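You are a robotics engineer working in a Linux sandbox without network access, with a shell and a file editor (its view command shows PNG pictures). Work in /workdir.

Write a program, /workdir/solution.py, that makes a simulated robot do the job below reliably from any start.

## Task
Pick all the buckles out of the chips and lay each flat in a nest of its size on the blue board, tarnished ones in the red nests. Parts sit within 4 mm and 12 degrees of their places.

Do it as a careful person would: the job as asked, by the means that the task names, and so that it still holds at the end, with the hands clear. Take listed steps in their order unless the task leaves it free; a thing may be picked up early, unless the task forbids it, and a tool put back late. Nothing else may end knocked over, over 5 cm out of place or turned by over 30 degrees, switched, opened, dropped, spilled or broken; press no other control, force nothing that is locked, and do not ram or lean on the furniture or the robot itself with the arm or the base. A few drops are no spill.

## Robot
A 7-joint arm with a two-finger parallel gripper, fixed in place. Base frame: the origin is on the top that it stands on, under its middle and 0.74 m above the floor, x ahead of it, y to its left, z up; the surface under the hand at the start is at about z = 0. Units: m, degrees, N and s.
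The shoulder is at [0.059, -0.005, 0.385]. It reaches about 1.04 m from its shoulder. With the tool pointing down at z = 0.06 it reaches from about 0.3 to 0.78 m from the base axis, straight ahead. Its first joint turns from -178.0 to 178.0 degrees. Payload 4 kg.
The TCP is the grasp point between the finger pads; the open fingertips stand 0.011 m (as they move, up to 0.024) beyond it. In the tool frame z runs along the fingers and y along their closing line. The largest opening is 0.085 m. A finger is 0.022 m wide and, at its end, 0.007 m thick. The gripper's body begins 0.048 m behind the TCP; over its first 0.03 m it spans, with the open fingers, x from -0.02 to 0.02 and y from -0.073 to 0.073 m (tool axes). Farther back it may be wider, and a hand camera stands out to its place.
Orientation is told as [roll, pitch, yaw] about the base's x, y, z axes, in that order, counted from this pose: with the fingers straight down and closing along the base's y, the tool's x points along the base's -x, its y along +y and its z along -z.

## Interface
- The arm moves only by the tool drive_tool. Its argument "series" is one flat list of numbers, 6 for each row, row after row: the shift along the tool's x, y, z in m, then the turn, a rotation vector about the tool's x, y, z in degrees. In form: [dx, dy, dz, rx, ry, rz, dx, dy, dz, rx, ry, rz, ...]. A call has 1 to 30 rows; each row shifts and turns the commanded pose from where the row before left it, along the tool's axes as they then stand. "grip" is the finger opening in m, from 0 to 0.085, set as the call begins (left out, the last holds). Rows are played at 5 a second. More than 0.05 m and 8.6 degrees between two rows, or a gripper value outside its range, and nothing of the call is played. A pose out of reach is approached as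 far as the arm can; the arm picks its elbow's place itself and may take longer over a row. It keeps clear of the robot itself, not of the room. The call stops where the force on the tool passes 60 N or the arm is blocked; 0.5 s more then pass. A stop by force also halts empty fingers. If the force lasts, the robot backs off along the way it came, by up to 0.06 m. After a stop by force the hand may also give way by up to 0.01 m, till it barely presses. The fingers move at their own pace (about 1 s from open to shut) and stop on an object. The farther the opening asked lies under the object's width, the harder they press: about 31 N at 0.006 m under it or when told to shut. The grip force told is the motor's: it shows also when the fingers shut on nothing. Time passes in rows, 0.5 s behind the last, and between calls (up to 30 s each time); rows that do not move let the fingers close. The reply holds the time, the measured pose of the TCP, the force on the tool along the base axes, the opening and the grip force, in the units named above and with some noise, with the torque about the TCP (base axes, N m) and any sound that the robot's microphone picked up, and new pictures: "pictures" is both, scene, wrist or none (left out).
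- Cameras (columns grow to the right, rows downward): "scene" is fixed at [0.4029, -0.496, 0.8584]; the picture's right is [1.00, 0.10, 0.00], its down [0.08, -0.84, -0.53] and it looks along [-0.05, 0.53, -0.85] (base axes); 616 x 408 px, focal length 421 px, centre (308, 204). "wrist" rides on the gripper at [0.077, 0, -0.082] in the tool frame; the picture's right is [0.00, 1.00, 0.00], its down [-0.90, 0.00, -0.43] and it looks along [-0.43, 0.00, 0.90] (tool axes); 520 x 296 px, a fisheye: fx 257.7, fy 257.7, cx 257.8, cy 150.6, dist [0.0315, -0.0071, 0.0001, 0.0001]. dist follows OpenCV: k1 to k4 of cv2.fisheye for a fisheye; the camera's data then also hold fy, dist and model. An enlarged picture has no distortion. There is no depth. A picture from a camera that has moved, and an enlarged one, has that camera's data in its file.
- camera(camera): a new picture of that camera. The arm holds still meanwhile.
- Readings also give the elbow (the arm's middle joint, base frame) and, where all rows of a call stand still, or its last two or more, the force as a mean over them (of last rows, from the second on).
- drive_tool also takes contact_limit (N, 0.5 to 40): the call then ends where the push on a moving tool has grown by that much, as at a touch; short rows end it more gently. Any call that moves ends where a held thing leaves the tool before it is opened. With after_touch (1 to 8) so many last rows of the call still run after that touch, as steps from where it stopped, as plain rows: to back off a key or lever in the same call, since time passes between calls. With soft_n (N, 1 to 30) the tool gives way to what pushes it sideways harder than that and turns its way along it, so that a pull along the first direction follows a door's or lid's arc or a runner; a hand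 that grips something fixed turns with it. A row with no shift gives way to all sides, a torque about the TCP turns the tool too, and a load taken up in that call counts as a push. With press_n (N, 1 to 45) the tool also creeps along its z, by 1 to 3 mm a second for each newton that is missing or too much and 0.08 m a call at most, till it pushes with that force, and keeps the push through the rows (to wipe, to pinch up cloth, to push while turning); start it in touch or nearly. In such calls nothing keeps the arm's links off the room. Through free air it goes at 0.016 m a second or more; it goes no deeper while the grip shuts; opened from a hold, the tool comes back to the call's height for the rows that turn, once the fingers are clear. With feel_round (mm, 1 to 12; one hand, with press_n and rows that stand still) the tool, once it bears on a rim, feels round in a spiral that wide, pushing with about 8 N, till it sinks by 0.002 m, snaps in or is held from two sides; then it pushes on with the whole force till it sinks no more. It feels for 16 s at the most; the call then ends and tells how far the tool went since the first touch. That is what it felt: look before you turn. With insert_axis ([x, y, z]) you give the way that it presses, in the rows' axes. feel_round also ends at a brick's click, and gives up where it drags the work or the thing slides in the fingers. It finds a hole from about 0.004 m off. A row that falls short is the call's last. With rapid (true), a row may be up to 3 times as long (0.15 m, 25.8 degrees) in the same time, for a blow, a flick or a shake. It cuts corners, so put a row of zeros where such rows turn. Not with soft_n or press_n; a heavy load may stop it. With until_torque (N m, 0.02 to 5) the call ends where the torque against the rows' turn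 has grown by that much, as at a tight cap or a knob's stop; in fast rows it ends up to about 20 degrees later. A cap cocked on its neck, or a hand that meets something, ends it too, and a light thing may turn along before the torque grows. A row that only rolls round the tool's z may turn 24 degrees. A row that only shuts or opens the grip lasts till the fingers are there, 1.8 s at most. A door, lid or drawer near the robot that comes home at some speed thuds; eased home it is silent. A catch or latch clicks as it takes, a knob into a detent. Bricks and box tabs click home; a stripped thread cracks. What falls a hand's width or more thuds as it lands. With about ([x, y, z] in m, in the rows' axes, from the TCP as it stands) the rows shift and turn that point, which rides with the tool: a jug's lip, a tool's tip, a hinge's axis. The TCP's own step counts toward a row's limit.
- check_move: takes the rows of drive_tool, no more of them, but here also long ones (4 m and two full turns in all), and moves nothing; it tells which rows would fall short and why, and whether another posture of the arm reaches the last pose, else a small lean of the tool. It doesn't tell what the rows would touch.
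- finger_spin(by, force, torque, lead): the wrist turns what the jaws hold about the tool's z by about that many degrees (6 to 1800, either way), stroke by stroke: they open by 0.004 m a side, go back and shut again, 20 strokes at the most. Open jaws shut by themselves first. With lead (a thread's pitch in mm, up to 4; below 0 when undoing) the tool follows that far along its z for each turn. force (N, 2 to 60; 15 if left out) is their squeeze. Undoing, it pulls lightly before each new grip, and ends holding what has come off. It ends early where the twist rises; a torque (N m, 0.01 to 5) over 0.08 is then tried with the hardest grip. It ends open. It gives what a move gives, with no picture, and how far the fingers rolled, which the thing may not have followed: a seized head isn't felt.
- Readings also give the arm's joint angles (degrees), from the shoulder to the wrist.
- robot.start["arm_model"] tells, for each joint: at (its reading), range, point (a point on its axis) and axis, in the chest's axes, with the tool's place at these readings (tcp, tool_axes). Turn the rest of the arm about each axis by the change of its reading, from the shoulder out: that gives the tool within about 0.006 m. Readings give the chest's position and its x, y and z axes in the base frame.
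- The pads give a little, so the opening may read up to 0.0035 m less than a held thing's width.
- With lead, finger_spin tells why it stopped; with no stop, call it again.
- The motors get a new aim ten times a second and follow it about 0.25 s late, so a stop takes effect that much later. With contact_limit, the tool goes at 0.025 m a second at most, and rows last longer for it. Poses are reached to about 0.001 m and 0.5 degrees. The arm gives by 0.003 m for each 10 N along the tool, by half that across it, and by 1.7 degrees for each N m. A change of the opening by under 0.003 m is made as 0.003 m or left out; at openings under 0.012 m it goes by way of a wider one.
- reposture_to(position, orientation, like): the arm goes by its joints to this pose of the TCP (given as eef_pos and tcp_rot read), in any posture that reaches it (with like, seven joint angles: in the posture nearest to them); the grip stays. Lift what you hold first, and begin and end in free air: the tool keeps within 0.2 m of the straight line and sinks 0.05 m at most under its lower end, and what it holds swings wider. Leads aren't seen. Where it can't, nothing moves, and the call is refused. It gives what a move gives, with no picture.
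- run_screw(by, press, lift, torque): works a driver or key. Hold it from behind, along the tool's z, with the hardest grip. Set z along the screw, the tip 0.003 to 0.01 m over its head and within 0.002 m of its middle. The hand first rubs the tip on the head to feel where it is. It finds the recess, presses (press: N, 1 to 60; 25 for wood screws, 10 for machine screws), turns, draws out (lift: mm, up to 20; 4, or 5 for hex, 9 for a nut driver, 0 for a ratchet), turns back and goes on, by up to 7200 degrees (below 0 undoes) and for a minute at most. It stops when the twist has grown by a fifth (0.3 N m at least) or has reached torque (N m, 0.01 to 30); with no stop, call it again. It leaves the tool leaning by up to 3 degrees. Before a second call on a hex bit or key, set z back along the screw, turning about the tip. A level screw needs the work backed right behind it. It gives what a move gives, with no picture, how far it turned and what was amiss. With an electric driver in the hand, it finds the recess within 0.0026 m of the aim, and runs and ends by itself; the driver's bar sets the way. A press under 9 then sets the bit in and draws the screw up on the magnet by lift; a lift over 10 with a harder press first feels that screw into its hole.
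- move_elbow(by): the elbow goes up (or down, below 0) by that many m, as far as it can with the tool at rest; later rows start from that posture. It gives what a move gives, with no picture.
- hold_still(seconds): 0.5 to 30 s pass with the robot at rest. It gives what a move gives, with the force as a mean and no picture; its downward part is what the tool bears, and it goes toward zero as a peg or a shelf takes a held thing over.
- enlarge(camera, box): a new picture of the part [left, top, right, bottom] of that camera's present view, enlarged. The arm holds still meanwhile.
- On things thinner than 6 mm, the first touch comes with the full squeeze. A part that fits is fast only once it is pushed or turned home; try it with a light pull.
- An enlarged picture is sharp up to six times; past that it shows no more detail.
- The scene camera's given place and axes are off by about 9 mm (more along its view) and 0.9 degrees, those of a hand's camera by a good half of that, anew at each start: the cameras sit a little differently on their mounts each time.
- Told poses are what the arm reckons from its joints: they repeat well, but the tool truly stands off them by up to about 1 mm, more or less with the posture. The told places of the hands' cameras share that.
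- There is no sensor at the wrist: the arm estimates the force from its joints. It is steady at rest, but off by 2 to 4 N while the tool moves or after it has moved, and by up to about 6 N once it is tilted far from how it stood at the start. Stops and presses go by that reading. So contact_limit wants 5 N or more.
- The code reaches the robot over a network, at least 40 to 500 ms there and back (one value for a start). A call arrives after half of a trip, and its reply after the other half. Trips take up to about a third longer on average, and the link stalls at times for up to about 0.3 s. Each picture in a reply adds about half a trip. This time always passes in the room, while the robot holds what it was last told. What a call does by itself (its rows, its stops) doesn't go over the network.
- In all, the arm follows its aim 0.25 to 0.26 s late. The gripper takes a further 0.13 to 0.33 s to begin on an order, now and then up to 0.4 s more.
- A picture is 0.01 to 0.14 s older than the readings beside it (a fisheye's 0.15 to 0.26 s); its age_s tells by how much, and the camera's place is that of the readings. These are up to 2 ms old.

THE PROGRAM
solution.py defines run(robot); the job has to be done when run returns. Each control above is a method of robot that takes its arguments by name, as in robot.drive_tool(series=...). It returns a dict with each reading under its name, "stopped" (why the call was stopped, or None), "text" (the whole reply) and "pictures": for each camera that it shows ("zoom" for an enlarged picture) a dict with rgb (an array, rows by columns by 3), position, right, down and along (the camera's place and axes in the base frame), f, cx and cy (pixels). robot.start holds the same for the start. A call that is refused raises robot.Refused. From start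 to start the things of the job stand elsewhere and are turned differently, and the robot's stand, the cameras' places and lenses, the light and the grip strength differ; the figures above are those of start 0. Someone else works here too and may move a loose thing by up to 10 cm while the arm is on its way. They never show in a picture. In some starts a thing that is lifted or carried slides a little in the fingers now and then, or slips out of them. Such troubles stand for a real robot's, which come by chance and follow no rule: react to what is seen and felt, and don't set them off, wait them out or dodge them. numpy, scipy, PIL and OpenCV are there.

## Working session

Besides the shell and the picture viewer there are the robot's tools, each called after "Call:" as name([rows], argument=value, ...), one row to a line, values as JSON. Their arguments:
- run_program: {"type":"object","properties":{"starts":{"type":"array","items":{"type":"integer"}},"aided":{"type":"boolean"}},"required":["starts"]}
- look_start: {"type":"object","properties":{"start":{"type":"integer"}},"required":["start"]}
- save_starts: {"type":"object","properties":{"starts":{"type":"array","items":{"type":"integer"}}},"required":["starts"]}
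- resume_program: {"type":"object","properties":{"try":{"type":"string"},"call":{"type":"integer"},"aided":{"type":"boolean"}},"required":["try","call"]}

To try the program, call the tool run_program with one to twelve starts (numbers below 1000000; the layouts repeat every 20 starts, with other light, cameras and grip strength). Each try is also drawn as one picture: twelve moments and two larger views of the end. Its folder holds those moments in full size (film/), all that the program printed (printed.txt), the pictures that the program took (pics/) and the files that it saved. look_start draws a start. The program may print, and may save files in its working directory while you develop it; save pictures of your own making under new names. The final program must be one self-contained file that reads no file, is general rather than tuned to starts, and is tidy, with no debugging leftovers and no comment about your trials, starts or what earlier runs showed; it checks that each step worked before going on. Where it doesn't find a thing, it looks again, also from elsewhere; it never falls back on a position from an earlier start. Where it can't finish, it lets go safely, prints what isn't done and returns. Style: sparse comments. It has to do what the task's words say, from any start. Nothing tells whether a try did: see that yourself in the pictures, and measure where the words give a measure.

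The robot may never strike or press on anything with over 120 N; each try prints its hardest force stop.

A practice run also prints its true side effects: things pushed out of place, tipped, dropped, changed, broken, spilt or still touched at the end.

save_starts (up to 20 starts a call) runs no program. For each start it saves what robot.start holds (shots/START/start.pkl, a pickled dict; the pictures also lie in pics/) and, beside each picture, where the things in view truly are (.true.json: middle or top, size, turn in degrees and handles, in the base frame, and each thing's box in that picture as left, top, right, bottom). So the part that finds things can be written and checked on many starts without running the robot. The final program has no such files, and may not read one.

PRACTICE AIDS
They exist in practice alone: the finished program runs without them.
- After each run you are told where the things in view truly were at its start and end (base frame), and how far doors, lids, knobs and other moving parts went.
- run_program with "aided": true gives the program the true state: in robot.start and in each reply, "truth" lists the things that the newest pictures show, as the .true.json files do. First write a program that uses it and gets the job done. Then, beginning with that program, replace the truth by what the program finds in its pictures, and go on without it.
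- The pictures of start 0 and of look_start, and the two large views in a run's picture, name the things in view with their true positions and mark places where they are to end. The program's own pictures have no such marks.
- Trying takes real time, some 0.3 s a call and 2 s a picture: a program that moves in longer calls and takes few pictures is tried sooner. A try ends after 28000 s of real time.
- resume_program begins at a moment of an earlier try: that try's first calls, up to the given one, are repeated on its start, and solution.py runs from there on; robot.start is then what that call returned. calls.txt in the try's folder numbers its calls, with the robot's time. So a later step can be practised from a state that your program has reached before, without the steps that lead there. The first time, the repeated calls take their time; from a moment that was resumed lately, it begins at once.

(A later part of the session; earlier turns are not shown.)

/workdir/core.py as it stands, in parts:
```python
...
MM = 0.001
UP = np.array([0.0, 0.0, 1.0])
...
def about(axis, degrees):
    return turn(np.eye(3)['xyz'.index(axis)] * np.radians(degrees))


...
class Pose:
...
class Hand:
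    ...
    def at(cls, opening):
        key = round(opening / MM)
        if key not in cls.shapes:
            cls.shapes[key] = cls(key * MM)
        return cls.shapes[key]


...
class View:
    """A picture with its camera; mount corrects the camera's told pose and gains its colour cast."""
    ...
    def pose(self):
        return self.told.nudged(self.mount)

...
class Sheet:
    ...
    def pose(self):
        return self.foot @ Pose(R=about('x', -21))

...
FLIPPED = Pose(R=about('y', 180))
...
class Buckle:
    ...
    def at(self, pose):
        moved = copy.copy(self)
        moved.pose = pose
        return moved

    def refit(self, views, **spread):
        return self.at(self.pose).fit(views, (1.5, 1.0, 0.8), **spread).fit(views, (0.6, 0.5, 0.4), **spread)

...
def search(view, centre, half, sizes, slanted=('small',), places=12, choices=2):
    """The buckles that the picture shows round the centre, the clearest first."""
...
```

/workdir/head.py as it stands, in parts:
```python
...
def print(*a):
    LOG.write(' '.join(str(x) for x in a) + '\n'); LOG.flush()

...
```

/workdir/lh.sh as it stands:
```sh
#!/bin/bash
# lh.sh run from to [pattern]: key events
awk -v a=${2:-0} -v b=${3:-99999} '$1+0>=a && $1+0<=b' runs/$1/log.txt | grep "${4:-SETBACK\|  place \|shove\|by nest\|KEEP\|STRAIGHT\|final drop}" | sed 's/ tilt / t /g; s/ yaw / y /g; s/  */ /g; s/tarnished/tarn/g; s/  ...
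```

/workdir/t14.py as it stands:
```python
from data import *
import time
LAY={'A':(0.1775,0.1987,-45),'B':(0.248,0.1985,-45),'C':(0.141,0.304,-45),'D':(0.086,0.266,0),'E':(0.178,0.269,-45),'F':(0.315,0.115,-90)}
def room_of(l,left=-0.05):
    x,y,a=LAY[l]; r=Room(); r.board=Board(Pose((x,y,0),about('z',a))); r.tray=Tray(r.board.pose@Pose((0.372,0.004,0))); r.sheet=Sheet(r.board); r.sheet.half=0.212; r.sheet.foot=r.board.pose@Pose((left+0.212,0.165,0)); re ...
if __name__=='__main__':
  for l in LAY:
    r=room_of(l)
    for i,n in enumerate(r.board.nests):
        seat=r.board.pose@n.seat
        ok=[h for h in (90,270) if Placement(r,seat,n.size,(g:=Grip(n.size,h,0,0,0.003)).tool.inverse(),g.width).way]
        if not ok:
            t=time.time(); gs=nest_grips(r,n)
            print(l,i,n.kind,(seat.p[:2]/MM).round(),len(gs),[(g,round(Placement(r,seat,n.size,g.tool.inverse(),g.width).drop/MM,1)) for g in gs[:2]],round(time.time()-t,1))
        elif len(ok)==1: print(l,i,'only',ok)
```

```bash
cd /workdir && cat t33.py | head -50; cat fp.py; ls runs | tail -12; cat src/c_view.py | sed -n '1,177p'
```

```text
import pickle, cv2, numpy as np
out = pickle.load(open('runs/016_start45/views.pkl','rb'))
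ims=[]
for i in (0,1,6,18,19,24,25,28,36,37,42,43):
    im = cv2.resize(np.ascontiguousarray(out[i][1]['rgb'][...,::-1]), (330,330), interpolation=cv2.INTER_AREA)
    cv2.putText(im, str(out[i][0][:3]), (4,16), 0, 0.5, (0,0,255), 1); ims.append(im)
cv2.imwrite('v/a.png', np.vstack([np.hstack(ims[i:i+4]) for i in (0,4,8)]))
import json,glob,numpy as np,sys,re
from core import *
def find(run,t0,t1):
    """pictures taken between these real times of the log"""
    out=[]; L=[l for l in open(f'/workdir/runs/{run}/log.txt') if '    at [' in l and t0<=int(l.split()[0])<=t1]
    cams=[]
    for l in L:
        n=[float(x) for x in re.findall(r'-?\d+\.?\d*(?:e-?\d+)?',l.split(' at ')[1])[:6]]
        cams.append(Pose(n[:3],Rotation.from_euler('xyz',n[3:],degrees=True).as_matrix()@DOWN)(CAMERA.p))
    for f in sorted(glob.glob(f'/workdir/runs/{run}/pics/*_zoom.json'),key=lambda f:int(f.split('/')[-1].split('_')[0])):
        p=np.array(json.load(open(f))['position'])
        if min(np.linalg.norm(p-c) for c in cams)<0.0015: out.append(f[9:-5])
    return out
if __name__=='__main__': print(*find(sys.argv[1],int(sys.argv[2]),int(sys.argv[3])))
016_start45
016_start49
017_start48
017_start51
017_start56
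017_start57
017_start60
017_start63
017_start69
018_start66
018_start76
018_start77
# ---------------------------------------------------------------- pictures

class View:
    """A picture with its camera; mount corrects the camera's told pose and gains its colour cast."""

    def __init__(self, picture, tool=None, opening=WIDE_OPEN, mount=np.zeros(6), gains=np.ones(3)):
        axes = np.array([picture['right'], picture['down'], picture['along']], float).T
        u, _, vt = np.linalg.svd(axes)
        self.told = Pose(picture['position'], u @ vt)
        self.rgb = (picture['rgb'] * gains).astype(np.float32)
        self.f, self.centre = picture['f'], np.array([picture['cx'], picture['cy']])
        self.dist = picture['dist'] if picture.get('model') == 'fisheye' else None
        self.size = np.array(self.rgb.shape[1::-1])
        self.tool, self.opening, self.mount = tool, opening, mount
        self.cache = {}

    @property
    def pose(self):
        return self.told.nudged(self.mount)

    def project(self, points, pose=None):
        q = (pose or self.pose).local(points)
        if self.dist is None:
            return self.centre + self.f * q[..., :2] / np.maximum(q[..., 2:], 1e-4)
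        r = np.linalg.norm(q[..., :2], axis=-1, keepdims=True) + 1e-12
        angle = np.arctan2(r, q[..., 2:])
        bent = angle * np.polyval([*self.dist[::-1], 1], angle ** 2)
        return self.centre + self.f * q[..., :2] * bent / r

    def inside(self, pixels, margin=2):
        return ((pixels > margin) & (pixels < self.size - 1 - margin)).all(-1)

    def shows(self, points):
        """Which points are in the picture and not behind the hand or the base plate."""
        eye = self.pose.p
        seen = self.inside(self.project(points)) & ~hidden(eye, points, [BASE_PLATE])
        if self.tool is not None:
            grown = [b + [[-MM], [MM]] for b in hand_boxes(self.opening)[:6]]
            seen &= ~hidden(self.tool.local(eye), self.tool.local(points), grown)
        return seen

    def sample(self, image, pixels):
        pixels = np.asarray(pixels, np.float32)
        if pixels.size == 0:
            return np.zeros(pixels.shape[:-1] + image.shape[2:])
        if pixels.ndim == 2:
            return self.sample(image, pixels[None])[0]
        return cv2.remap(image, pixels[..., 0], pixels[..., 1], cv2.INTER_LINEAR, borderMode=cv2.BORDER_REPLICATE)

    def colour(self, name):
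        if 'blue' not in self.cache:
            smooth = cv2.GaussianBlur(self.rgb / 255, (0, 0), 0.8)
            hue, saturation, value = cv2.split(cv2.cvtColor(smooth, cv2.COLOR_RGB2HSV))
            for key, middle, spread, least in COLOURS:
                mask = (np.abs(wrap(hue - middle)) < spread) & (saturation > least) & (value > 0.07)
                self.cache[key] = mask.astype(np.float32)
            self.cache['chip'] = np.maximum(self.cache['pink'], self.cache['teal'])
            self.cache['board'] = np.maximum(self.cache['blue'], self.cache['red'])
            red, green, blue = cv2.split(np.log(smooth + 0.05))
            self.cache['redness'] = np.log((smooth[..., 0] + 0.1) / (smooth[..., 1] + 0.1))
            self.cache['tarnish'] = np.minimum((red - blue) / 2, green - blue)
        return self.cache[name]

    @property
    def gradients(self):
        """The structure tensor of the logarithmic colours."""
        if 'gradients' not in self.cache:
            image = cv2.GaussianBlur(np.log(self.rgb + 20), (0, 0), 0.9)
            gy, gx = np.gradient(image, axis=(0, 1))
            self.cache['gradients'] = np.dstack([(gx * gx).mean(2), (gx * gy).mean(2), (gy * gy).mean(2)])
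        return self.cache['gradients']

    def edge_strength(self, pixels, normals):
        xx, xy, yy = np.moveaxis(self.sample(self.gradients, pixels), -1, 0)
        nx, ny = normals[..., 0], normals[..., 1]
        across = np.maximum(xx * nx * nx + 2 * xy * nx * ny + yy * ny * ny, 0)
        return np.maximum(np.sqrt(across) - np.sqrt(np.maximum(xx + yy - across, 0)), 0)

    def outline(self, points, tangents, pose=None):
        pixels = self.project(points, pose)
        along = unit(self.project(points + 1e-4 * tangents, pose) - pixels)
        return pixels, along[:, ::-1] * (1, -1)


COLOURS = [('blue', 225, 22, 0.25), ('red', 5, 15, 0.45), ('pink', 346, 11, 0.36), ('teal', 168, 24, 0.40)]


def fit_edges(model, start, spread, reaches, contrast):
    """Moves the parameters until the model's edges lie on the pictures' edges.

    model(x) gives (view, camera pose, points, tangents) for each picture; spread is how far
    each parameter is expected to be from start, and reaches how many metres to search."""
    x = np.array(start, float)
    spread = np.asarray(spread, float)
    for reach in reaches:
        now = model(x)
        tried = [model(x + d) for d in np.diag(spread * 1e-3)]
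        slopes, offsets, likelihoods, widths = [], [], [], []
        for i, (view, camera, points, tangents) in enumerate(now):
            if len(points) == 0:
                continue
            pixels, normals = view.outline(points, tangents, camera)
            width = max(0.7, reach * view.f / np.linalg.norm(points.mean(0) - camera.p) / 2)
            steps = np.linspace(-2.5 * width, 2.5 * width, 41)
            profile = view.edge_strength(pixels[:, None] + steps[:, None] * normals[:, None], normals[:, None])
            profile = cv2.GaussianBlur(profile.astype(np.float32), (5, 1), 0.25 / (steps[1] - steps[0]) + 0.3)
            before, middle, after = profile[:, :-2], profile[:, 1:-1], profile[:, 2:]
            peak = (middle > before) & (middle >= after) & view.inside(pixels)[:, None]
            shift = np.clip((after - before) / (4 * middle - 2 * before - 2 * after + 1e-9), -0.5, 0.5)
            offsets.append(steps[1:-1] + shift * (steps[1] - steps[0]))
            likelihoods.append(peak * middle ** 2 / (middle ** 2 + contrast ** 2) * (1 + np.minimum(middle / contrast, 4)) / 3)
            slopes.append(np.stack([((view.project(t[i][2], t[i][1]) - pixels) * normals).sum(1) for t in tried], 1) * 1e3)
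            widths.append(np.full(len(points), width))
        if not slopes:
            break
        J, offset, likelihood = np.vstack(slopes), np.vstack(offsets), np.vstack(likelihoods)
        width, step = np.concatenate(widths), np.zeros(len(x))
        for _ in range(4):
            weight = likelihood * np.exp(-0.5 * ((offset - (J @ step)[:, None]) / width[:, None]) ** 2)
            weight /= (weight.sum(1, keepdims=True) + 0.15) * (2 * width[:, None]) ** 2
            normal = J.T @ (J * weight.sum(1, keepdims=True)) + np.eye(len(x))
            step = np.linalg.solve(normal, J.T @ (weight * offset).sum(1) - (x - start) / spread)
        x += step * spread
    return x


def edge_support(view, points, tangents, contrast):
    """For each point, from 0 to 1, how clearly an edge of its direction runs through it."""
    pixels, normals = view.outline(points, tangents)
    strength = view.edge_strength(pixels, normals)
    return strength ** 2 / (strength ** 2 + contrast ** 2)


def best_outline(poses, points, inward, views):
    """The pose at which a grey or white thing's outline parts it best from the green table."""
    total = np.zeros(len(poses))
    for view in views:
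        seen = view.shows(poses[len(poses) // 2](points))
        for side in (1, -1):
            places = np.stack([pose(points[seen] + side * inward[seen]) for pose in poses])
            total += side * np.clip(view.sample(view.colour('redness'), view.project(places)), -0.2, 0.02).sum(1)
    return poses[int(total.argmax())]


def floor_grid(centre, half, step, z):
    xs = np.arange(-half, half + step / 2, step)
    x, y = np.meshgrid(xs + centre[0], xs + centre[1])
    return np.dstack([x, y, np.full_like(x, z)])


def colour_map(views, name, grid):
    """On a grid of places, the share of the pictures that show that colour there, and where any shows them."""
    total, count = np.zeros(grid.shape[:2], np.float32), np.zeros(grid.shape[:2], np.float32)
    for view in views:
        seen = view.shows(grid.reshape(-1, 3)).reshape(grid.shape[:2])
        total += seen * view.sample(view.colour(name), view.project(grid))
        count += seen
    return total / np.maximum(count, 1), count > 0


def best_placement(grid, maps, pattern, half):
    """The level pose at which pattern(x, y), one weight for each map, agrees best with the maps."""
    step = grid[0, 1, 0] - grid[0, 0, 0]
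    cells = int(half / step)
    patch = floor_grid((0, 0), cells * step, step, 0)
    stack = cv2.copyMakeBorder(np.dstack(maps).astype(np.float32), *[cells] * 4, cv2.BORDER_CONSTANT)
    best = (-np.inf, None)
    for yaw in range(0, 360, 3):
        local = patch @ about('z', yaw)
        template = np.dstack(pattern(local[..., 0], local[..., 1])).astype(np.float32)
        _, score, _, (column, row) = cv2.minMaxLoc(cv2.matchTemplate(stack, template, cv2.TM_CCORR))
        score /= np.maximum(template, 0).sum()
        if score > best[0]:
            best = (score, Pose(grid[row, column] * (1, 1, 0), about('z', yaw)))
    return best
```

```bash
cd /workdir && rm -rf src_018 && cp -r src src_018 && cat sub.py && cat x_collect.py && grep -n "seen_in" -A22 src/d_kit.py | head -60
```

```text
def sub(f,a,b,n=1):
    f='/workdir/src/'+{'a':'a_geometry','b':'b_robot','c':'c_view','d':'d_kit','e':'e_buckle','f':'f_arm','g':'g_grip','h':'h_job'}[f]+'.py'
    s=open(f).read(); assert a in s,(f,a); open(f,'w').write(s.replace(a,b,n))

import pickle
def run(robot):
    room = Room(); arm = Arm(robot, room)
    data = {'views': [], 'truth': []}
    def keep(tag, v):
        data['views'].append((tag, dict(arm.shot['pictures'].get('zoom') or arm.shot['pictures']['wrist']), v.tool.p, v.tool.R, v.opening, arm.shot.get('truth')))
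        return v
    scene = View(robot.start['pictures']['scene'])
    truth = robot.start['truth']; data['truth'] = truth
    room.tray = Tray.find([scene])
    arm.move(arm.pose.at_height(0.34))
    wide = []
    centre = room.tray.pose((0, -0.02, 0.32))
    for dh in (240, 180, 130):
        arm.travel(Pose(centre, aimed(bearing(centre - SHOULDER) + dh)))
        wide.append(keep('wide', arm.wide_view()))
    room.tray = Tray.find(wide)
    room.board = Board.find(wide + [scene])
    b = room.board
    views = []
    for dh, place, slant in ((180, (0.03, 0.03), 15), (270, (0.0, 0.04), 0), (90, (0.04, 0.04), 0), (0, (0.05, 0.05), 15)):
        views.append(keep('board', arm.look_at(b.pose((*place, SEAT)), 0.24, 0.105, b.pose.yaw + dh, slant)))
    ok = b.calibrate(views, arm.mount)
    note('calibration', ok)
    room.tray.align(wide, (0.005, 0.002))
    data['mount'] = arm.mount.copy(); data['board'] = (b.pose.p, b.pose.R); data['tray'] = (room.tray.pose.p, room.tray.pose.R)
    t = room.tray.pose; tiles = []
    for x, y in ((-1, 1), (0, 1), (1, 1), (1, -1), (0, -1), (-1, -1)):
        tiles.append(keep('tile', arm.look_at(t((0.112 * x, 0.064 * y, 0.015)), 0.26, 0.095, t.yaw - 90)))
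    room.tray.align(tiles, (0.0015, 0.0007))
    seen = {}
    for v in data['views']:
        for k in v[5] or []: seen[tuple(np.round(k['centre'][:2], 2))] = k
    odd = [k for k in seen.values() if k['tilt'] > 8 or 'tarn' in k['name']]
    rest = [k for k in seen.values() if k not in odd]
    odd = odd[:5] + [[k for k in rest if n in k['name']][0] for n in ('large', 'medium', 'small')]
    for k in odd:
        keep('close', arm.look_at(np.array(k['centre']), 0.15, 0.75 * k['size'][1] + 0.008))
        keep('close2', arm.look_at(np.array(k['centre']), 0.15, 0.75 * k['size'][1] + 0.008, lean_and_heading(arm.pose.R)[1] + 60, 22))
    pickle.dump(data, open('data.pkl', 'wb'))
114:    def seen_in(self, view, point):
115-        """The board's pose as this picture shows it near the point."""
116-        nests = [n for n in self.nests if apart(self.pose(n.place), point) < 0.1]
117-        return self.refine(view, nests, self.pose, [0.7 * MM, 0.7 * MM, 0.4 * MM, 1e-4, 1e-4, 0.002],
118-                           np.array([0.8, 0.6, 0.5]) * MM)
119-
120-    def sighting(self, view, reach):
121-        """Points of the board and where the picture shows them, or None."""
122-        shifts = [(nest.place + SEAT * UP, self.align(view, [nest], reach)) for nest in self.nests]
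123-        shifts = [(place, shift) for place, shift in shifts if shift is not None]
124-        if len(shifts) < 4:
125-            return None
126-        places, shifts = map(np.array, zip(*shifts))
127-        pixels = view.project(self.pose(places + shifts))
128-        spread = np.array([0.02, 0.02, 0.01, 0.01, 0.01, 0.04])
129-        fit = least_squares(lambda x: np.r_[(view.project(self.pose.nudged(x)(places)) - pixels).ravel(), x / spread],
130-                            np.r_[np.median(shifts, axis=0), 0, 0, 0], x_scale=spread, loss='soft_l1')
131-        pose = self.refine(view, self.nests, self.pose.nudged(fit.x), spread, np.array([1.5, 1, 1, 0.7, 0.7]) * MM)
132-        points, tangents = self.edges(view, self.nests, pose)
133-        support = edge_support(view, pose(points), tangents @ pose.R.T, BOARD_CONTRAST).mean()
134-        note('  board view', len(places), len(points), support.round(2), pose.p.round(4), round(pose.yaw, 2), round(pose.tilt, 2))  # DEV
135-        return (view, points[::5], view.project(pose(points[::5]))) if support > 0.45 else None
136-
```

```bash
cd /workdir && W=190 ./lh.sh 017_start69 325 400 'HANDLE|seen|held|grip|place|SETBACK|by nest|side|exam|closed|final|set down' | head -50
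```

```text
(no output)
```

```bash
cd /workdir && cat lh.sh; grep -vE '^ *[0-9]+ +(at|check|elbow)' runs/017_start69/log.txt | awk '$1>=300 && $1<=420' | cut -c1-200 | head -60
```

```text
#!/bin/bash
# lh.sh run from to [pattern]: key events
awk -v a=${2:-0} -v b=${3:-99999} '$1+0>=a && $1+0<=b' runs/$1/log.txt | grep "${4:-SETBACK\|  place \|shove\|by nest\|KEEP\|STRAIGHT\|final drop}" | sed 's/ tilt / t /g; s/ yaw / y /g; s/  */ /g; s/tarnished/tarn/g; s/ c 0.00//g; s/ b -\?0.0[0-2]//g; s/stopped in row/row/; s/\[ /[/g; s/ \]/]/g; s/\(\.[0-9][0-9][0-9]\)[0-9]*/\1/g; s/\. / /g; s/\.\]/]/g' | cut -c1-${W:-125}
 300 HANDLE <small [ 220.2 -225.1    2. ] yaw -30.0 tilt 0.0 s 0.78 c 0.00 b -0.00> open 3
 307 STRAIGHTEN [ -14.   52.   34.  144. -135.   17.   53.] [-12.  18.   1. 113.  -0.  49.   0.] None
 310   seen <small [ 219.9 -224.1    1.7] yaw -30.1 tilt 2.1 s 0.88 c 0.00 b -0.00> | true smal [ 220. -225.    2.] yaw -30.0 tilt 0
 314   side up 0.8 down 0.63
 314   examined <small [ 219.8 -224.1    2.7] yaw -30.1 tilt 0.6 s 0.83 c 0.00 b 0.00> chips 0 clean True
 319   grip <grip h 39 lean 51 along 0.0 sink 2.0 bite 1.5 span 1.7> for [-36. -42.]
 320   again <small [ 219.8 -223.9    2. ] yaw -30.0 tilt 1.0 s 0.86 c 0.00 b -0.01>
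 324   closed 37.1 of 37.8 high 0.5
 334 SETBACK stopped in row 12: the held thing left the tool; the commanded pose is now the measured one
 339 HANDLE <small [168.2 -50.7  -1.1] yaw -31.3 tilt 8.8 s 0.84 c 0.00 b -0.00> open 3
 345   seen <small [168.4 -52.    0.9] yaw -30.9 tilt 3.3 s 0.81 c 0.00 b -0.01> | true smal [168. -53.   2.] yaw 149.0 tilt 180
 350   side up 0.57 down 0.44
 350   examined <small [168.5 -52.2   1.8] yaw -30.9 tilt 2.6 s 0.68 c 0.00 b -0.01> chips 0 clean True
 356   grip <grip h 39 lean 47 along 0.0 sink 2.0 bite 1.3 span 1.7> for [-36. -42.]
 358   again <small [168.1 -52.1   1. ] yaw -30.7 tilt 2.3 s 0.77 c 0.00 b -0.00>
 362   closed 37.1 of 37.8 high 0.6
 366   place small [-36. -42.] drop 6.3 short 0.0
 368   held <small [133.9 195.   37.5] yaw -45.5 tilt 4.6 s 0.89 c 0.00 b 0.00> was -0.26 change [-0.6  1.3 -0.3] [-4.1  2.4 -0.4] | true smal [133. 194.  38.] yaw 134.0 tilt 179
 368   board off [0.2 0.7 0.4]
 368   final drop 6.4 short 0.0 gap 4.3
 373   release off [-0.2 -0.2 -0.4]
 375 HANDLE <small [122.1 194.9  20. ] yaw -44.9 tilt 0.0 s 0.68 c 0.00 b -0.01> open 3
 377   seen <small [123.2 195.   20.5] yaw -45.4 tilt 6.0 s 0.79 c 0.00 b -0.02> | true smal [123. 194.  20.] yaw 133.0 tilt 180
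 378   by nest [-36. -42.] [0.8 0.4 0.1] -0.5 6.0 | TRUE [1.3 0.  0. ] yaw 178 tilt 180 z [0.018, 0.022]
 378 SETBACK no grip in reach
 378 HANDLE <small [123.2 195.   20.5] yaw -45.4 tilt 6.0 s 0.79 c 0.00 b -0.02> open 3
 384   seen <small [124.3 194.5  22. ] yaw -42.0 tilt 9.5 s 0.44 c 0.00 b -0.10> | true smal [123. 194.  20.] yaw 133.0 tilt 180
 387   seen <small [122.9 194.4  20.4] yaw -43.8 tilt 8.9 s 0.46 c 0.00 b -0.09> | true smal [123. 194.  20.] yaw 133.0 tilt 180
 387   by nest [-36. -42.] [ 0.7  0.6 -0.1] 1.1 8.9 | TRUE [1.3 0.  0. ] yaw 178 tilt 180 z [0.018, 0.022]
 388 SETBACK no grip in reach
 388 HANDLE <small [122.9 194.4  20.4] yaw -43.8 tilt 8.9 s 0.46 c 0.00 b -0.09> open 3
 390   seen <small [121.8 194.2  17.8] yaw -46.7 tilt 7.8 s 0.54 c 0.00 b -0.10> | true smal [123. 194.  20.] yaw 133.0 tilt 180
 393   seen <small [123.2 194.8  20.3] yaw -44.5 tilt 10.6 s 0.48 c 0.00 b -0.10> | true smal [123. 194.  20.] yaw 133.0 tilt 180
 394   by nest [-36. -42.] [ 1.3  0.9 -0.1] 0.5 10.6 | TRUE [1.3 0.  0. ] yaw 178 tilt 180 z [0.018, 0.022]
 394 SETBACK no grip in reach
 394 HANDLE <small [123.2 194.8  20.3] yaw -44.5 tilt 10.6 s 0.48 c 0.00 b -0.10> open 3
 397   seen <small [121.9 194.   18.8] yaw -45.3 tilt 6.3 s 0.54 c 0.00 b -0.09> | true smal [123. 194.  20.] yaw 133.0 tilt 180
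 400   seen <small [122.8 194.4  20. ] yaw -44.4 tilt 8.4 s 0.48 c 0.00 b -0.09> | true smal [123. 194.  20.] yaw 133.0 tilt 180
 400   by nest [-36. -42.] [ 1.2  0.4 -0.7] 0.6 8.4 | TRUE [1.3 0.  0. ] yaw 178 tilt 180 z [0.018, 0.022]
 401 SETBACK no grip in reach
 401 HANDLE <small [122.8 194.4  20. ] yaw -44.4 tilt 8.4 s 0.48 c 0.00 b -0.09> open 3
 404   seen <small [123.4 195.   20.6] yaw -44.1 tilt 13.2 s 0.53 c 0.00 b -0.10> | true smal [123. 194.  20.] yaw 133.0 tilt 180
 407   seen <small [123.7 195.1  20.9] yaw -44.7 tilt 12.4 s 0.54 c 0.00 b -0.10> | true smal [123. 194.  20.] yaw 133.0 tilt 180
 407   by nest [-36. -42.] [0.6 1.2 0.4] 0.2 12.4 | TRUE [1.3 0.  0. ] yaw 178 tilt 180 z [0.018, 0.022]
 407 SETBACK no grip in reach
 407 HANDLE <small [593.5 -74.1  14. ] yaw -90.9 tilt 1.7 s 0.83 c 0.00 b -0.00> open 3
 413   seen <small [593.5 -74.9  17.4] yaw -91.0 tilt 1.6 s 0.86 c 0.00 b -0.00> | true smal [593. -76.  17.] yaw -91.0 tilt 0
 420   grip <grip h 90 lean -2 along 0.0 sink 2.0 bite 3.5 span 20.2> for None
```

```bash
cd /workdir && python3 build.py core && python3 fp.py 017_start69 340 351; python3 fp.py 017_start69 311 314; cat m.py | head -20; cat t32.py | head -40
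```

```text
runs/017_start69/pics/204_zoom runs/017_start69/pics/208_zoom
runs/017_start69/pics/185_zoom
import sys,cv2,numpy as np,glob
n=int(sys.argv[1]); s=int(sys.argv[2]); fs=[f for a in sys.argv[3:] for f in sorted(glob.glob(a))]
ims=[]
for f in fs:
    i=cv2.imread(f); h,w=i.shape[:2]; k=s/max(h,w); i=cv2.resize(i,None,fx=k,fy=k,interpolation=cv2.INTER_AREA)
    o=np.zeros((s,s,3),np.uint8); o[:i.shape[0],:i.shape[1]]=i[:s,:s]; cv2.putText(o,f.split('/')[-1][:-4],(3,14),0,0.5,(0,255,255),1); ims.append(o)
ims+=[ims[0]*0]*(-len(ims)%n)
cv2.imwrite('/workdir/v/a.png',np.vstack([np.hstack(ims[i:i+n]) for i in range(0,len(ims),n)]))
from core import *
import pickle, sys
for run in ('016_start45','016_start42'):
    out = pickle.load(open(f'runs/{run}/views.pkl','rb'))
    print(run, len(out))
    top = None
    for tag, pic, p, R, opening, truth, mount, gains in out:
        v = View(pic, Pose(p, R), opening, mount, gains)
        kind, flip, what, bp, bR = tag
        size = 'small' if kind == 'tarnished' else kind
        b = Buckle(size, Pose(bp, bR))
        k = min(truth, key=lambda k: np.linalg.norm(np.array(k['centre']) - bp))
        if what == 'top': top = v
        slant = np.degrees(np.arccos(unit(v.pose.p - bp)[2])); az = wrap(bearing(bp - v.pose.p) - b.frame.yaw)
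        res = []
        for views in ([top, v], [v]):
            up, down = (b.at(pose).refit(views) for pose in (b.frame, b.frame @ FLIPPED))
            res += [up.score, down.score]
        print(kind, flip, what, 'slant', round(slant), 'az', round(az), 'tilt', k['tilt'], np.round(res, 2), 'diff', np.round([res[0]-res[1], res[2]-res[3]], 2))
```

```bash
cd /workdir && python3 m.py 3 400 runs/017_start69/pics/204_zoom.png runs/017_start69/pics/208_zoom.png runs/017_start69/pics/185_zoom.png && cat runs/017_start69/pics/208_zoom.json; ls runs/016_start4*/views.pkl; python3 t32.py 2>&1 | grep -v ' top ' | awk '{print $1,$2,$3,$5,$7,$9,$10,$11,$12,$13,$14}' | head -70 | column -c 200
```

```text
{"position": [0.2687, 0.0046, 0.0976], "right": [0.4884, -0.8726, -0.0001], "down": [-0.4353, -0.2439, 0.8666], "along": [-0.7562, -0.4233, -0.4989], "f": 821.4, "cx": 259.2, "cy": 426.7, "age_s": 0.21}runs/016_start42/views.pkl
runs/016_start45/views.pklbash: column: command not found
```

View /workdir/v/a.png

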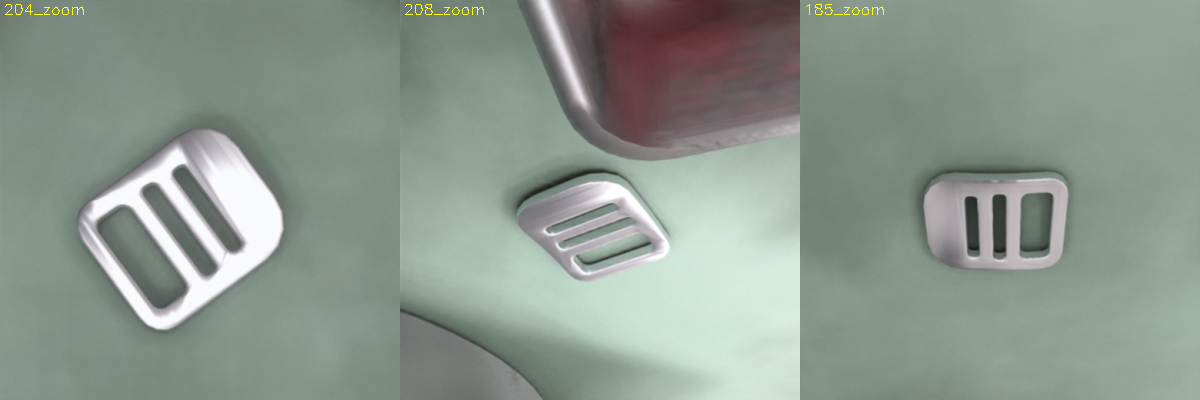

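```bash
cd /workdir && cat > t35.py <<'EOF'
from core import *
import json, pickle
def load(f):
    d = json.load(open(f + '.json')); d['rgb'] = cv2.imread(f + '.png')[..., ::-1]; return View(d)
v = load('runs/017_start69/pics/208_zoom')
b = Buckle('small', Pose((0.168, -0.053, 0.002), about('z', -31)))
f = search(v, b.pose.p, 0.02, ['small'], ['small'], places=3, choices=3); print(f)
p = f[0].pose.p
for dz in (-2, -1, 0, 1, 2):
    base = Pose(p + dz * MM * UP, about('z', -31))
    up, down = (b.at(pose).refit([v]) for pose in (base, base @ FLIPPED))
    up2, down2 = (b.at(pose).refit([v], tilt=0.03) for pose in (base, base @ FLIPPED))
    print(dz, up, down, round(up2.score, 2), round(down2.score, 2))
EOF
python3 t35.py; python3 t32.py 2>&1 | grep -v ' top ' | awk '{printf "%s %s %s sl%s az%s t%s %s %s %s %s\n", substr($1,1,3),substr($2,1,1),$3,$5,$7,$9,$10,$11,$12,$13}' | paste - - | head -40
```

```text
[<small [164.5 -51.9   1.3] yaw -32.5 tilt 2.4 s 0.57 c 0.00 b -0.03>, <small [184.7 -66.2   1.2] yaw -117.2 tilt 39.3 s -0.29 c 0.00 b -0.02>]
-2 <small [161.9 -52.7  -1.6] yaw -35.1 tilt 7.4 s 0.30 c 0.00 b -0.03> <small [161.8 -52.5  -2.3] yaw -60.4 tilt 178.0 s 0.44 c 0.00 b -0.02> 0.28 0.44
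-1 <small [164.1 -52.2   0.9] yaw -32.9 tilt 2.4 s 0.58 c 0.00 b -0.03> <small [163.3 -51.1  -0.2] yaw -68.5 tilt 175.7 s 0.44 c 0.00 b -0.02> 0.57 0.44
0 <small [164.1 -52.1   0.9] yaw -32.9 tilt 2.4 s 0.58 c 0.00 b -0.03> <small [164.8 -50.8   1.9] yaw -160.3 tilt 175.2 s 0.26 c 0.00 b -0.03> 0.57 0.25
1 <small [164.2 -52.1   1. ] yaw -32.6 tilt 2.3 s 0.58 c 0.00 b -0.03> <small [166.7 -50.6   4.3] yaw 125.7 tilt 178.7 s 0.52 c 0.00 b -0.03> 0.57 0.53
2 <small [165.  -51.6   1.9] yaw -32.2 tilt 2.0 s 0.57 c 0.00 b -0.03> <small [166.7 -50.6   4.3] yaw 121.7 tilt 178.6 s 0.52 c 0.00 b -0.03> 0.44 0.53
016 4  sl az t    	sma 0 (0, slslant azaz ttilt 0 [0.85 0.6 0.85
sma 0 (0, slslant azaz ttilt 0 [0.8 0.47 0.74	sma 0 (0, slslant azaz ttilt 0 [0.77 0.55 0.63
sma 0 (90, slslant azaz ttilt 0 [0.78 0.59 0.73	sma 0 (180, slslant azaz ttilt 0 [0.77 0.63 0.68
sma 1 (0, slslant azaz ttilt 180 [-0.41 -0.41 -0.41	sma 1 (0, slslant azaz ttilt 180 [-0.41 -0.42 -0.42
sma 1 (0, slslant azaz ttilt 180 [-0.41 -0.41 -0.41	sma 1 (90, slslant azaz ttilt 180 [-0.41 -0.41 -0.41
sma 1 (180, slslant azaz ttilt 180 [-0.41 -0.41 -0.42	tar 0 (0, slslant azaz ttilt 0 [0.59 0.46 0.69
tar 0 (0, slslant azaz ttilt 0 [0.57 0.41 0.65	tar 0 (0, slslant azaz ttilt 0 [0.47 0.36 0.63
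tar 0 (90, slslant azaz ttilt 0 [0.56 0.38 0.52	tar 0 (180, slslant azaz ttilt 0 [0.47 0.35 0.46
tar 1 (0, slslant azaz ttilt 180 [0.25 0.22 0.15	tar 1 (0, slslant azaz ttilt 180 [ 0.19 0.14
tar 1 (0, slslant azaz ttilt 180 [ 0.18 0.15	tar 1 (90, slslant azaz ttilt 180 [0.24 0.17 0.08
tar 1 (180, slslant azaz ttilt 180 [0.19 0.13 0.25	med 0 (0, slslant azaz ttilt 17 [0.62 0.49 0.47
med 0 (0, slslant azaz ttilt 17 [0.52 0.4 0.3	med 0 (0, slslant azaz ttilt 17 [ 0.43 0.32
med 0 (90, slslant azaz ttilt 17 [0.68 0.51 0.67	med 0 (180, slslant azaz ttilt 17 [0.81 0.63 0.83
med 1 (0, slslant azaz ttilt 180 [0.7 0.74 0.6	med 1 (0, slslant azaz ttilt 180 [0.68 0.8 0.53
med 1 (0, slslant azaz ttilt 180 [0.67 0.72 0.48	med 1 (90, slslant azaz ttilt 180 [0.62 0.75 0.44
med 1 (180, slslant azaz ttilt 180 [0.64 0.79 0.56	lar 0 (0, slslant azaz ttilt 7 [0.8 0.6 0.81
lar 0 (0, slslant azaz ttilt 7 [0.73 0.49 0.72	lar 0 (0, slslant azaz ttilt 7 [0.65 0.43 0.6
lar 0 (90, slslant azaz ttilt 7 [0.6 0.4 0.51	lar 0 (180, slslant azaz ttilt 7 [0.74 0.51 0.66
lar 1 (0, slslant azaz ttilt 180 [0.27 0.16 0.18	lar 1 (0, slslant azaz ttilt 180 [0.25 0.13 0.17
lar 1 (0, slslant azaz ttilt 180 [ 0.13 0.01	lar 1 (90, slslant azaz ttilt 180 [0.21 0.12 0.17
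lar 1 (180, slslant azaz ttilt 180 [0.2 0.07 0.05	016 3  sl az t    
sma 0 (0, slslant azaz ttilt 0 [0.86 0.7 0.83	sma 0 (0, slslant azaz ttilt 0 [0.81 0.7 0.74
sma 0 (0, slslant azaz ttilt 0 [0.67 0.54 0.53	sma 0 (90, slslant azaz ttilt 0 [0.84 0.64 0.76
sma 0 (180, slslant azaz ttilt 0 [0.83 0.68 0.74	sma 1 (0, slslant azaz ttilt 0 [-0.42 -0.42 -0.42
sma 1 (0, slslant azaz ttilt 0 [-0.42 -0.42 -0.42	sma 1 (0, slslant azaz ttilt 0 [-0.42 -0.42 -0.42
sma 1 (90, slslant azaz ttilt 0 [-0.42 -0.42 -0.42	sma 1 (180, slslant azaz ttilt 0 [-0.42 -0.42 -0.42
tar 0 (0, slslant azaz ttilt 0 [0.47 0.41 0.69	tar 0 (0, slslant azaz ttilt 0 [0.65 0.49 0.71
tar 0 (0, slslant azaz ttilt 0 [0.6 0.47 0.72	tar 0 (90, slslant azaz ttilt 0 [0.61 0.48 0.64
tar 0 (180, slslant azaz ttilt 0 [0.55 0.41 0.5	tar 1 (0, slslant azaz ttilt 180 [-0.15 -0.13 -0.11
tar 1 (0, slslant azaz ttilt 180 [-0.13 -0.15 -0.11	tar 1 (0, slslant azaz ttilt 180 [-0.15 -0.14 -0.1
tar 1 (90, slslant azaz ttilt 180 [-0.06 -0.09 -0.05	tar 1 (180, slslant azaz ttilt 180 [-0.08 -0.08 -0.04
lar 0 (0, slslant azaz ttilt 0 [0.85 0.61 0.85	lar 0 (0, slslant azaz ttilt 0 [0.8 0.55 0.75
lar 0 (0, slslant azaz ttilt 0 [0.78 0.53 0.71	lar 0 (90, slslant azaz ttilt 0 [0.77 0.59 0.7
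lar 0 (180, slslant azaz ttilt 0 [0.77 0.6 0.71	lar 1 (0, slslant azaz ttilt 180 [0.69 0.77 0.6
lar 1 (0, slslant azaz ttilt 180 [0.65 0.75 0.55	lar 1 (0, slslant azaz ttilt 180 [0.63 0.68 0.39
lar 1 (90, slslant azaz ttilt 180 [0.67 0.78 0.53	lar 1 (180, slslant azaz ttilt 180 [0.67 0.79 0.6
```

```bash
cd /workdir && grep -l -E 'blocked|passed its limit' runs/01[5-8]*/log.txt; for f in $(grep -l -E 'blocked|passed its limit' runs/01[5-8]*/log.txt); do grep -B4 -E ' at .*(blocked|passed its limit)' $f | sed -E 's/ w [0-9.]+ [0-9.]+//' | cut -c1-175; grep sheet $f; done; cat kin.py t29.py
```

```text
runs/017_start57/log.txt
runs/017_start60/log.txt
runs/017_start69/log.txt
 485   closed 37.4 of 37.8 high 0.3
 487     at [ 0.2473 -0.204   0.0601] [0.2, 39.1, -84.7] h 338 q [-80  63 -26 104   9  53 147] F [-0.7, 0.0, 0.1] 
 498     at [ 0.3418 -0.1655  0.1139] [-17.7, 1.0, -171.5] h 230 q [-43  41  -2 118 -19  36  67] F [-0.2, -0.5, -0.2] 
 503     at [0.2753 0.1308 0.1597] [15.2, 21.0, 133.1] h 78 q [ 95  50  64 129 -31  44 -59] F [-0.3, -0.9, -0.4] 
 507     at [0.1517 0.2576 0.0965] [-2.8, 32.0, 90.6] h 11 q [ 119   71   65  112  -45   70 -118] F [-0.5, 0.6, -1.0] stopped in row 9: the arm was blocked (forearm on somethi
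  54 sheet [0.173 0.158 0.   ] 1.4
 446   closed 37.6 of 37.8 high -0.1
 447     at [ 0.2497 -0.2028  0.06  ] [-0.1, 39.0, -98.8] h 329 q [-89  64 -31 108  10  47 137] F [1.4, -0.1, 0.2] 
 454     at [ 0.3506 -0.1619  0.1175] [-16.1, 1.1, 175.2] h 217 q [-46  40  -6 121 -20  30  55] F [0.0, 0.6, -0.3] 
 457     at [0.2667 0.1639 0.1632] [15.2, 26.5, 128.8] h 66 q [101  54  65 123 -29  52 -73] F [-0.6, -0.4, -1.1] 
 460     at [0.1392 0.2598 0.0888] [-3.6, 32.1, 88.4] h 8 q [ 120   71   63  112  -46   69 -122] F [1.2, 0.8, -0.5] stopped in row 8: the arm was blocked (forearm on something
  59 sheet [0.088 0.155 0.   ] 2.3
1082     at [ 0.3049 -0.169   0.061 ] [0.1, 14.8, -57.1] h 342 q [-74  64 -53 120  62  48 103] F [-1.7, -1.0, -1.2] 
1082   grip <grip h 270 lean 15 along 0.0 sink 2.0 bite 3.6 span 12.9> for None
1084   again <small [ 304.6 -169.5    2.3] yaw 32.9 tilt 1.2 s 0.90 c 0.00 b -0.01>
1085     at [ 0.3101 -0.1668  0.0504] [2.6, 14.3, -56.1] h 344 q [-75  66 -53 120  65  46 103] F [2.3, 3.8, 33.2] 
1087     at [ 0.3091 -0.1681  0.0501] [3.3, 14.9, -55.6] h 345 q [-76  66 -53 120  64  46 105] F [-1.2, -3.2, 0.9] stopped in row 3: the force on the tool passed its limit at 
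  59 sheet [0.17 0.17 0.  ] 0.0
from t14 import *
import pickle
M=pickle.load(open('shots/0/start.pkl','rb'))['arm_model']
def fk(q):
    T=Pose(); pts=[]
    for a,p,ax,qq in zip(M['at'],M['point'],M['axis'],q):
        p=np.array(p)+(0,0,0.3848); pts.append(T(p)); R=turn(unit(np.array(ax))*np.radians(qq-a)); T=T@Pose(p-R@p,R)
    return T@Pose(np.array(M['tcp'])+(0,0,0.3848),np.array(M['tool_axes']).T),np.array(pts)
def ik(tool,q3,q0=None):
    az=azimuth(tool)
    def f(x):
        T,_=fk(np.r_[x[:2],q3,x[2:]]); return np.r_[(T.p-tool.p)*3,turn_vector(T.R@tool.R.T)]
    x0=q0 if q0 is not None else np.array([az,50,100,0,60,winding(tool)-180])
    r=least_squares(f,x0); return r.x,r.cost
if __name__=='__main__':
  for l,idx in (('D',(0,1,2,4,5)),('A',(0,1,2,5)),('E',(1,))):
    r=room_of(l,-0.04)
    for i in idx:
        n=r.board.nests[i]; gs=nest_grips(r,n); g=gs[0][1]; p=best_placement_in(r,n,g.tool.inverse(),g.width); t=p.way[-1]
        print('   ',l,i,'winding',round(winding(t)),'short',p.short)
        for sgn in (-1,1):
            x=None; out=[]
            for q3 in (0,15,30,45):
                x,c=ik(t,sgn*q3,x); q=np.r_[x[:2],sgn*q3,x[2:]]; P=fk(q)[1]
                fa=np.linspace(P[3],P[5],12)
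                out.append(f'q3 {sgn*q3} q6 {q[5]:.0f} q7 {wrap(q[6]):.0f} g {(r.sheet.gap(fa).min()-0.048)/MM:.0f}')
            print('       ',' | '.join(out))
from kin import *
import re,sys
for run in sys.argv[1:]:
    L=open(f'runs/{run}/log.txt').read().splitlines()
    num=lambda s:[float(x) for x in re.findall(r'-?\d+\.?\d*',s)]
    b=num([l for l in L if 'board at' in l][0])[1:]; s=num([l for l in L if ' sheet ' in l][0])[1:]
    r=Room(); r.board=Board(Pose(b[:3],about('z',b[3]))); r.sheet=Sheet(r.board); r.sheet.half=0.212; r.sheet.foot=r.board.pose@Pose(s[:3],about('z',s[3]))
    out=[]
    for l in L:
        m=re.search(r'^ *(\d+)     at .* q \[(.*?)\]',l)
        if m:
            q=num(m[2]); P=fk(q)[1]; pts=np.vstack([np.linspace(P[1],P[3],12),np.linspace(P[3],P[5],12)])
            out.append((round((r.sheet.gap(pts).min()-0.048)/MM),round(P[3][2],2),int(m[1]),[int(x) for x in q]))
    print(run,*sorted(out)[:3],'lowest elbow',min(out,key=lambda o:o[1]),'min q2',min(o[3][1] for o in out),sep='\n   ')
```

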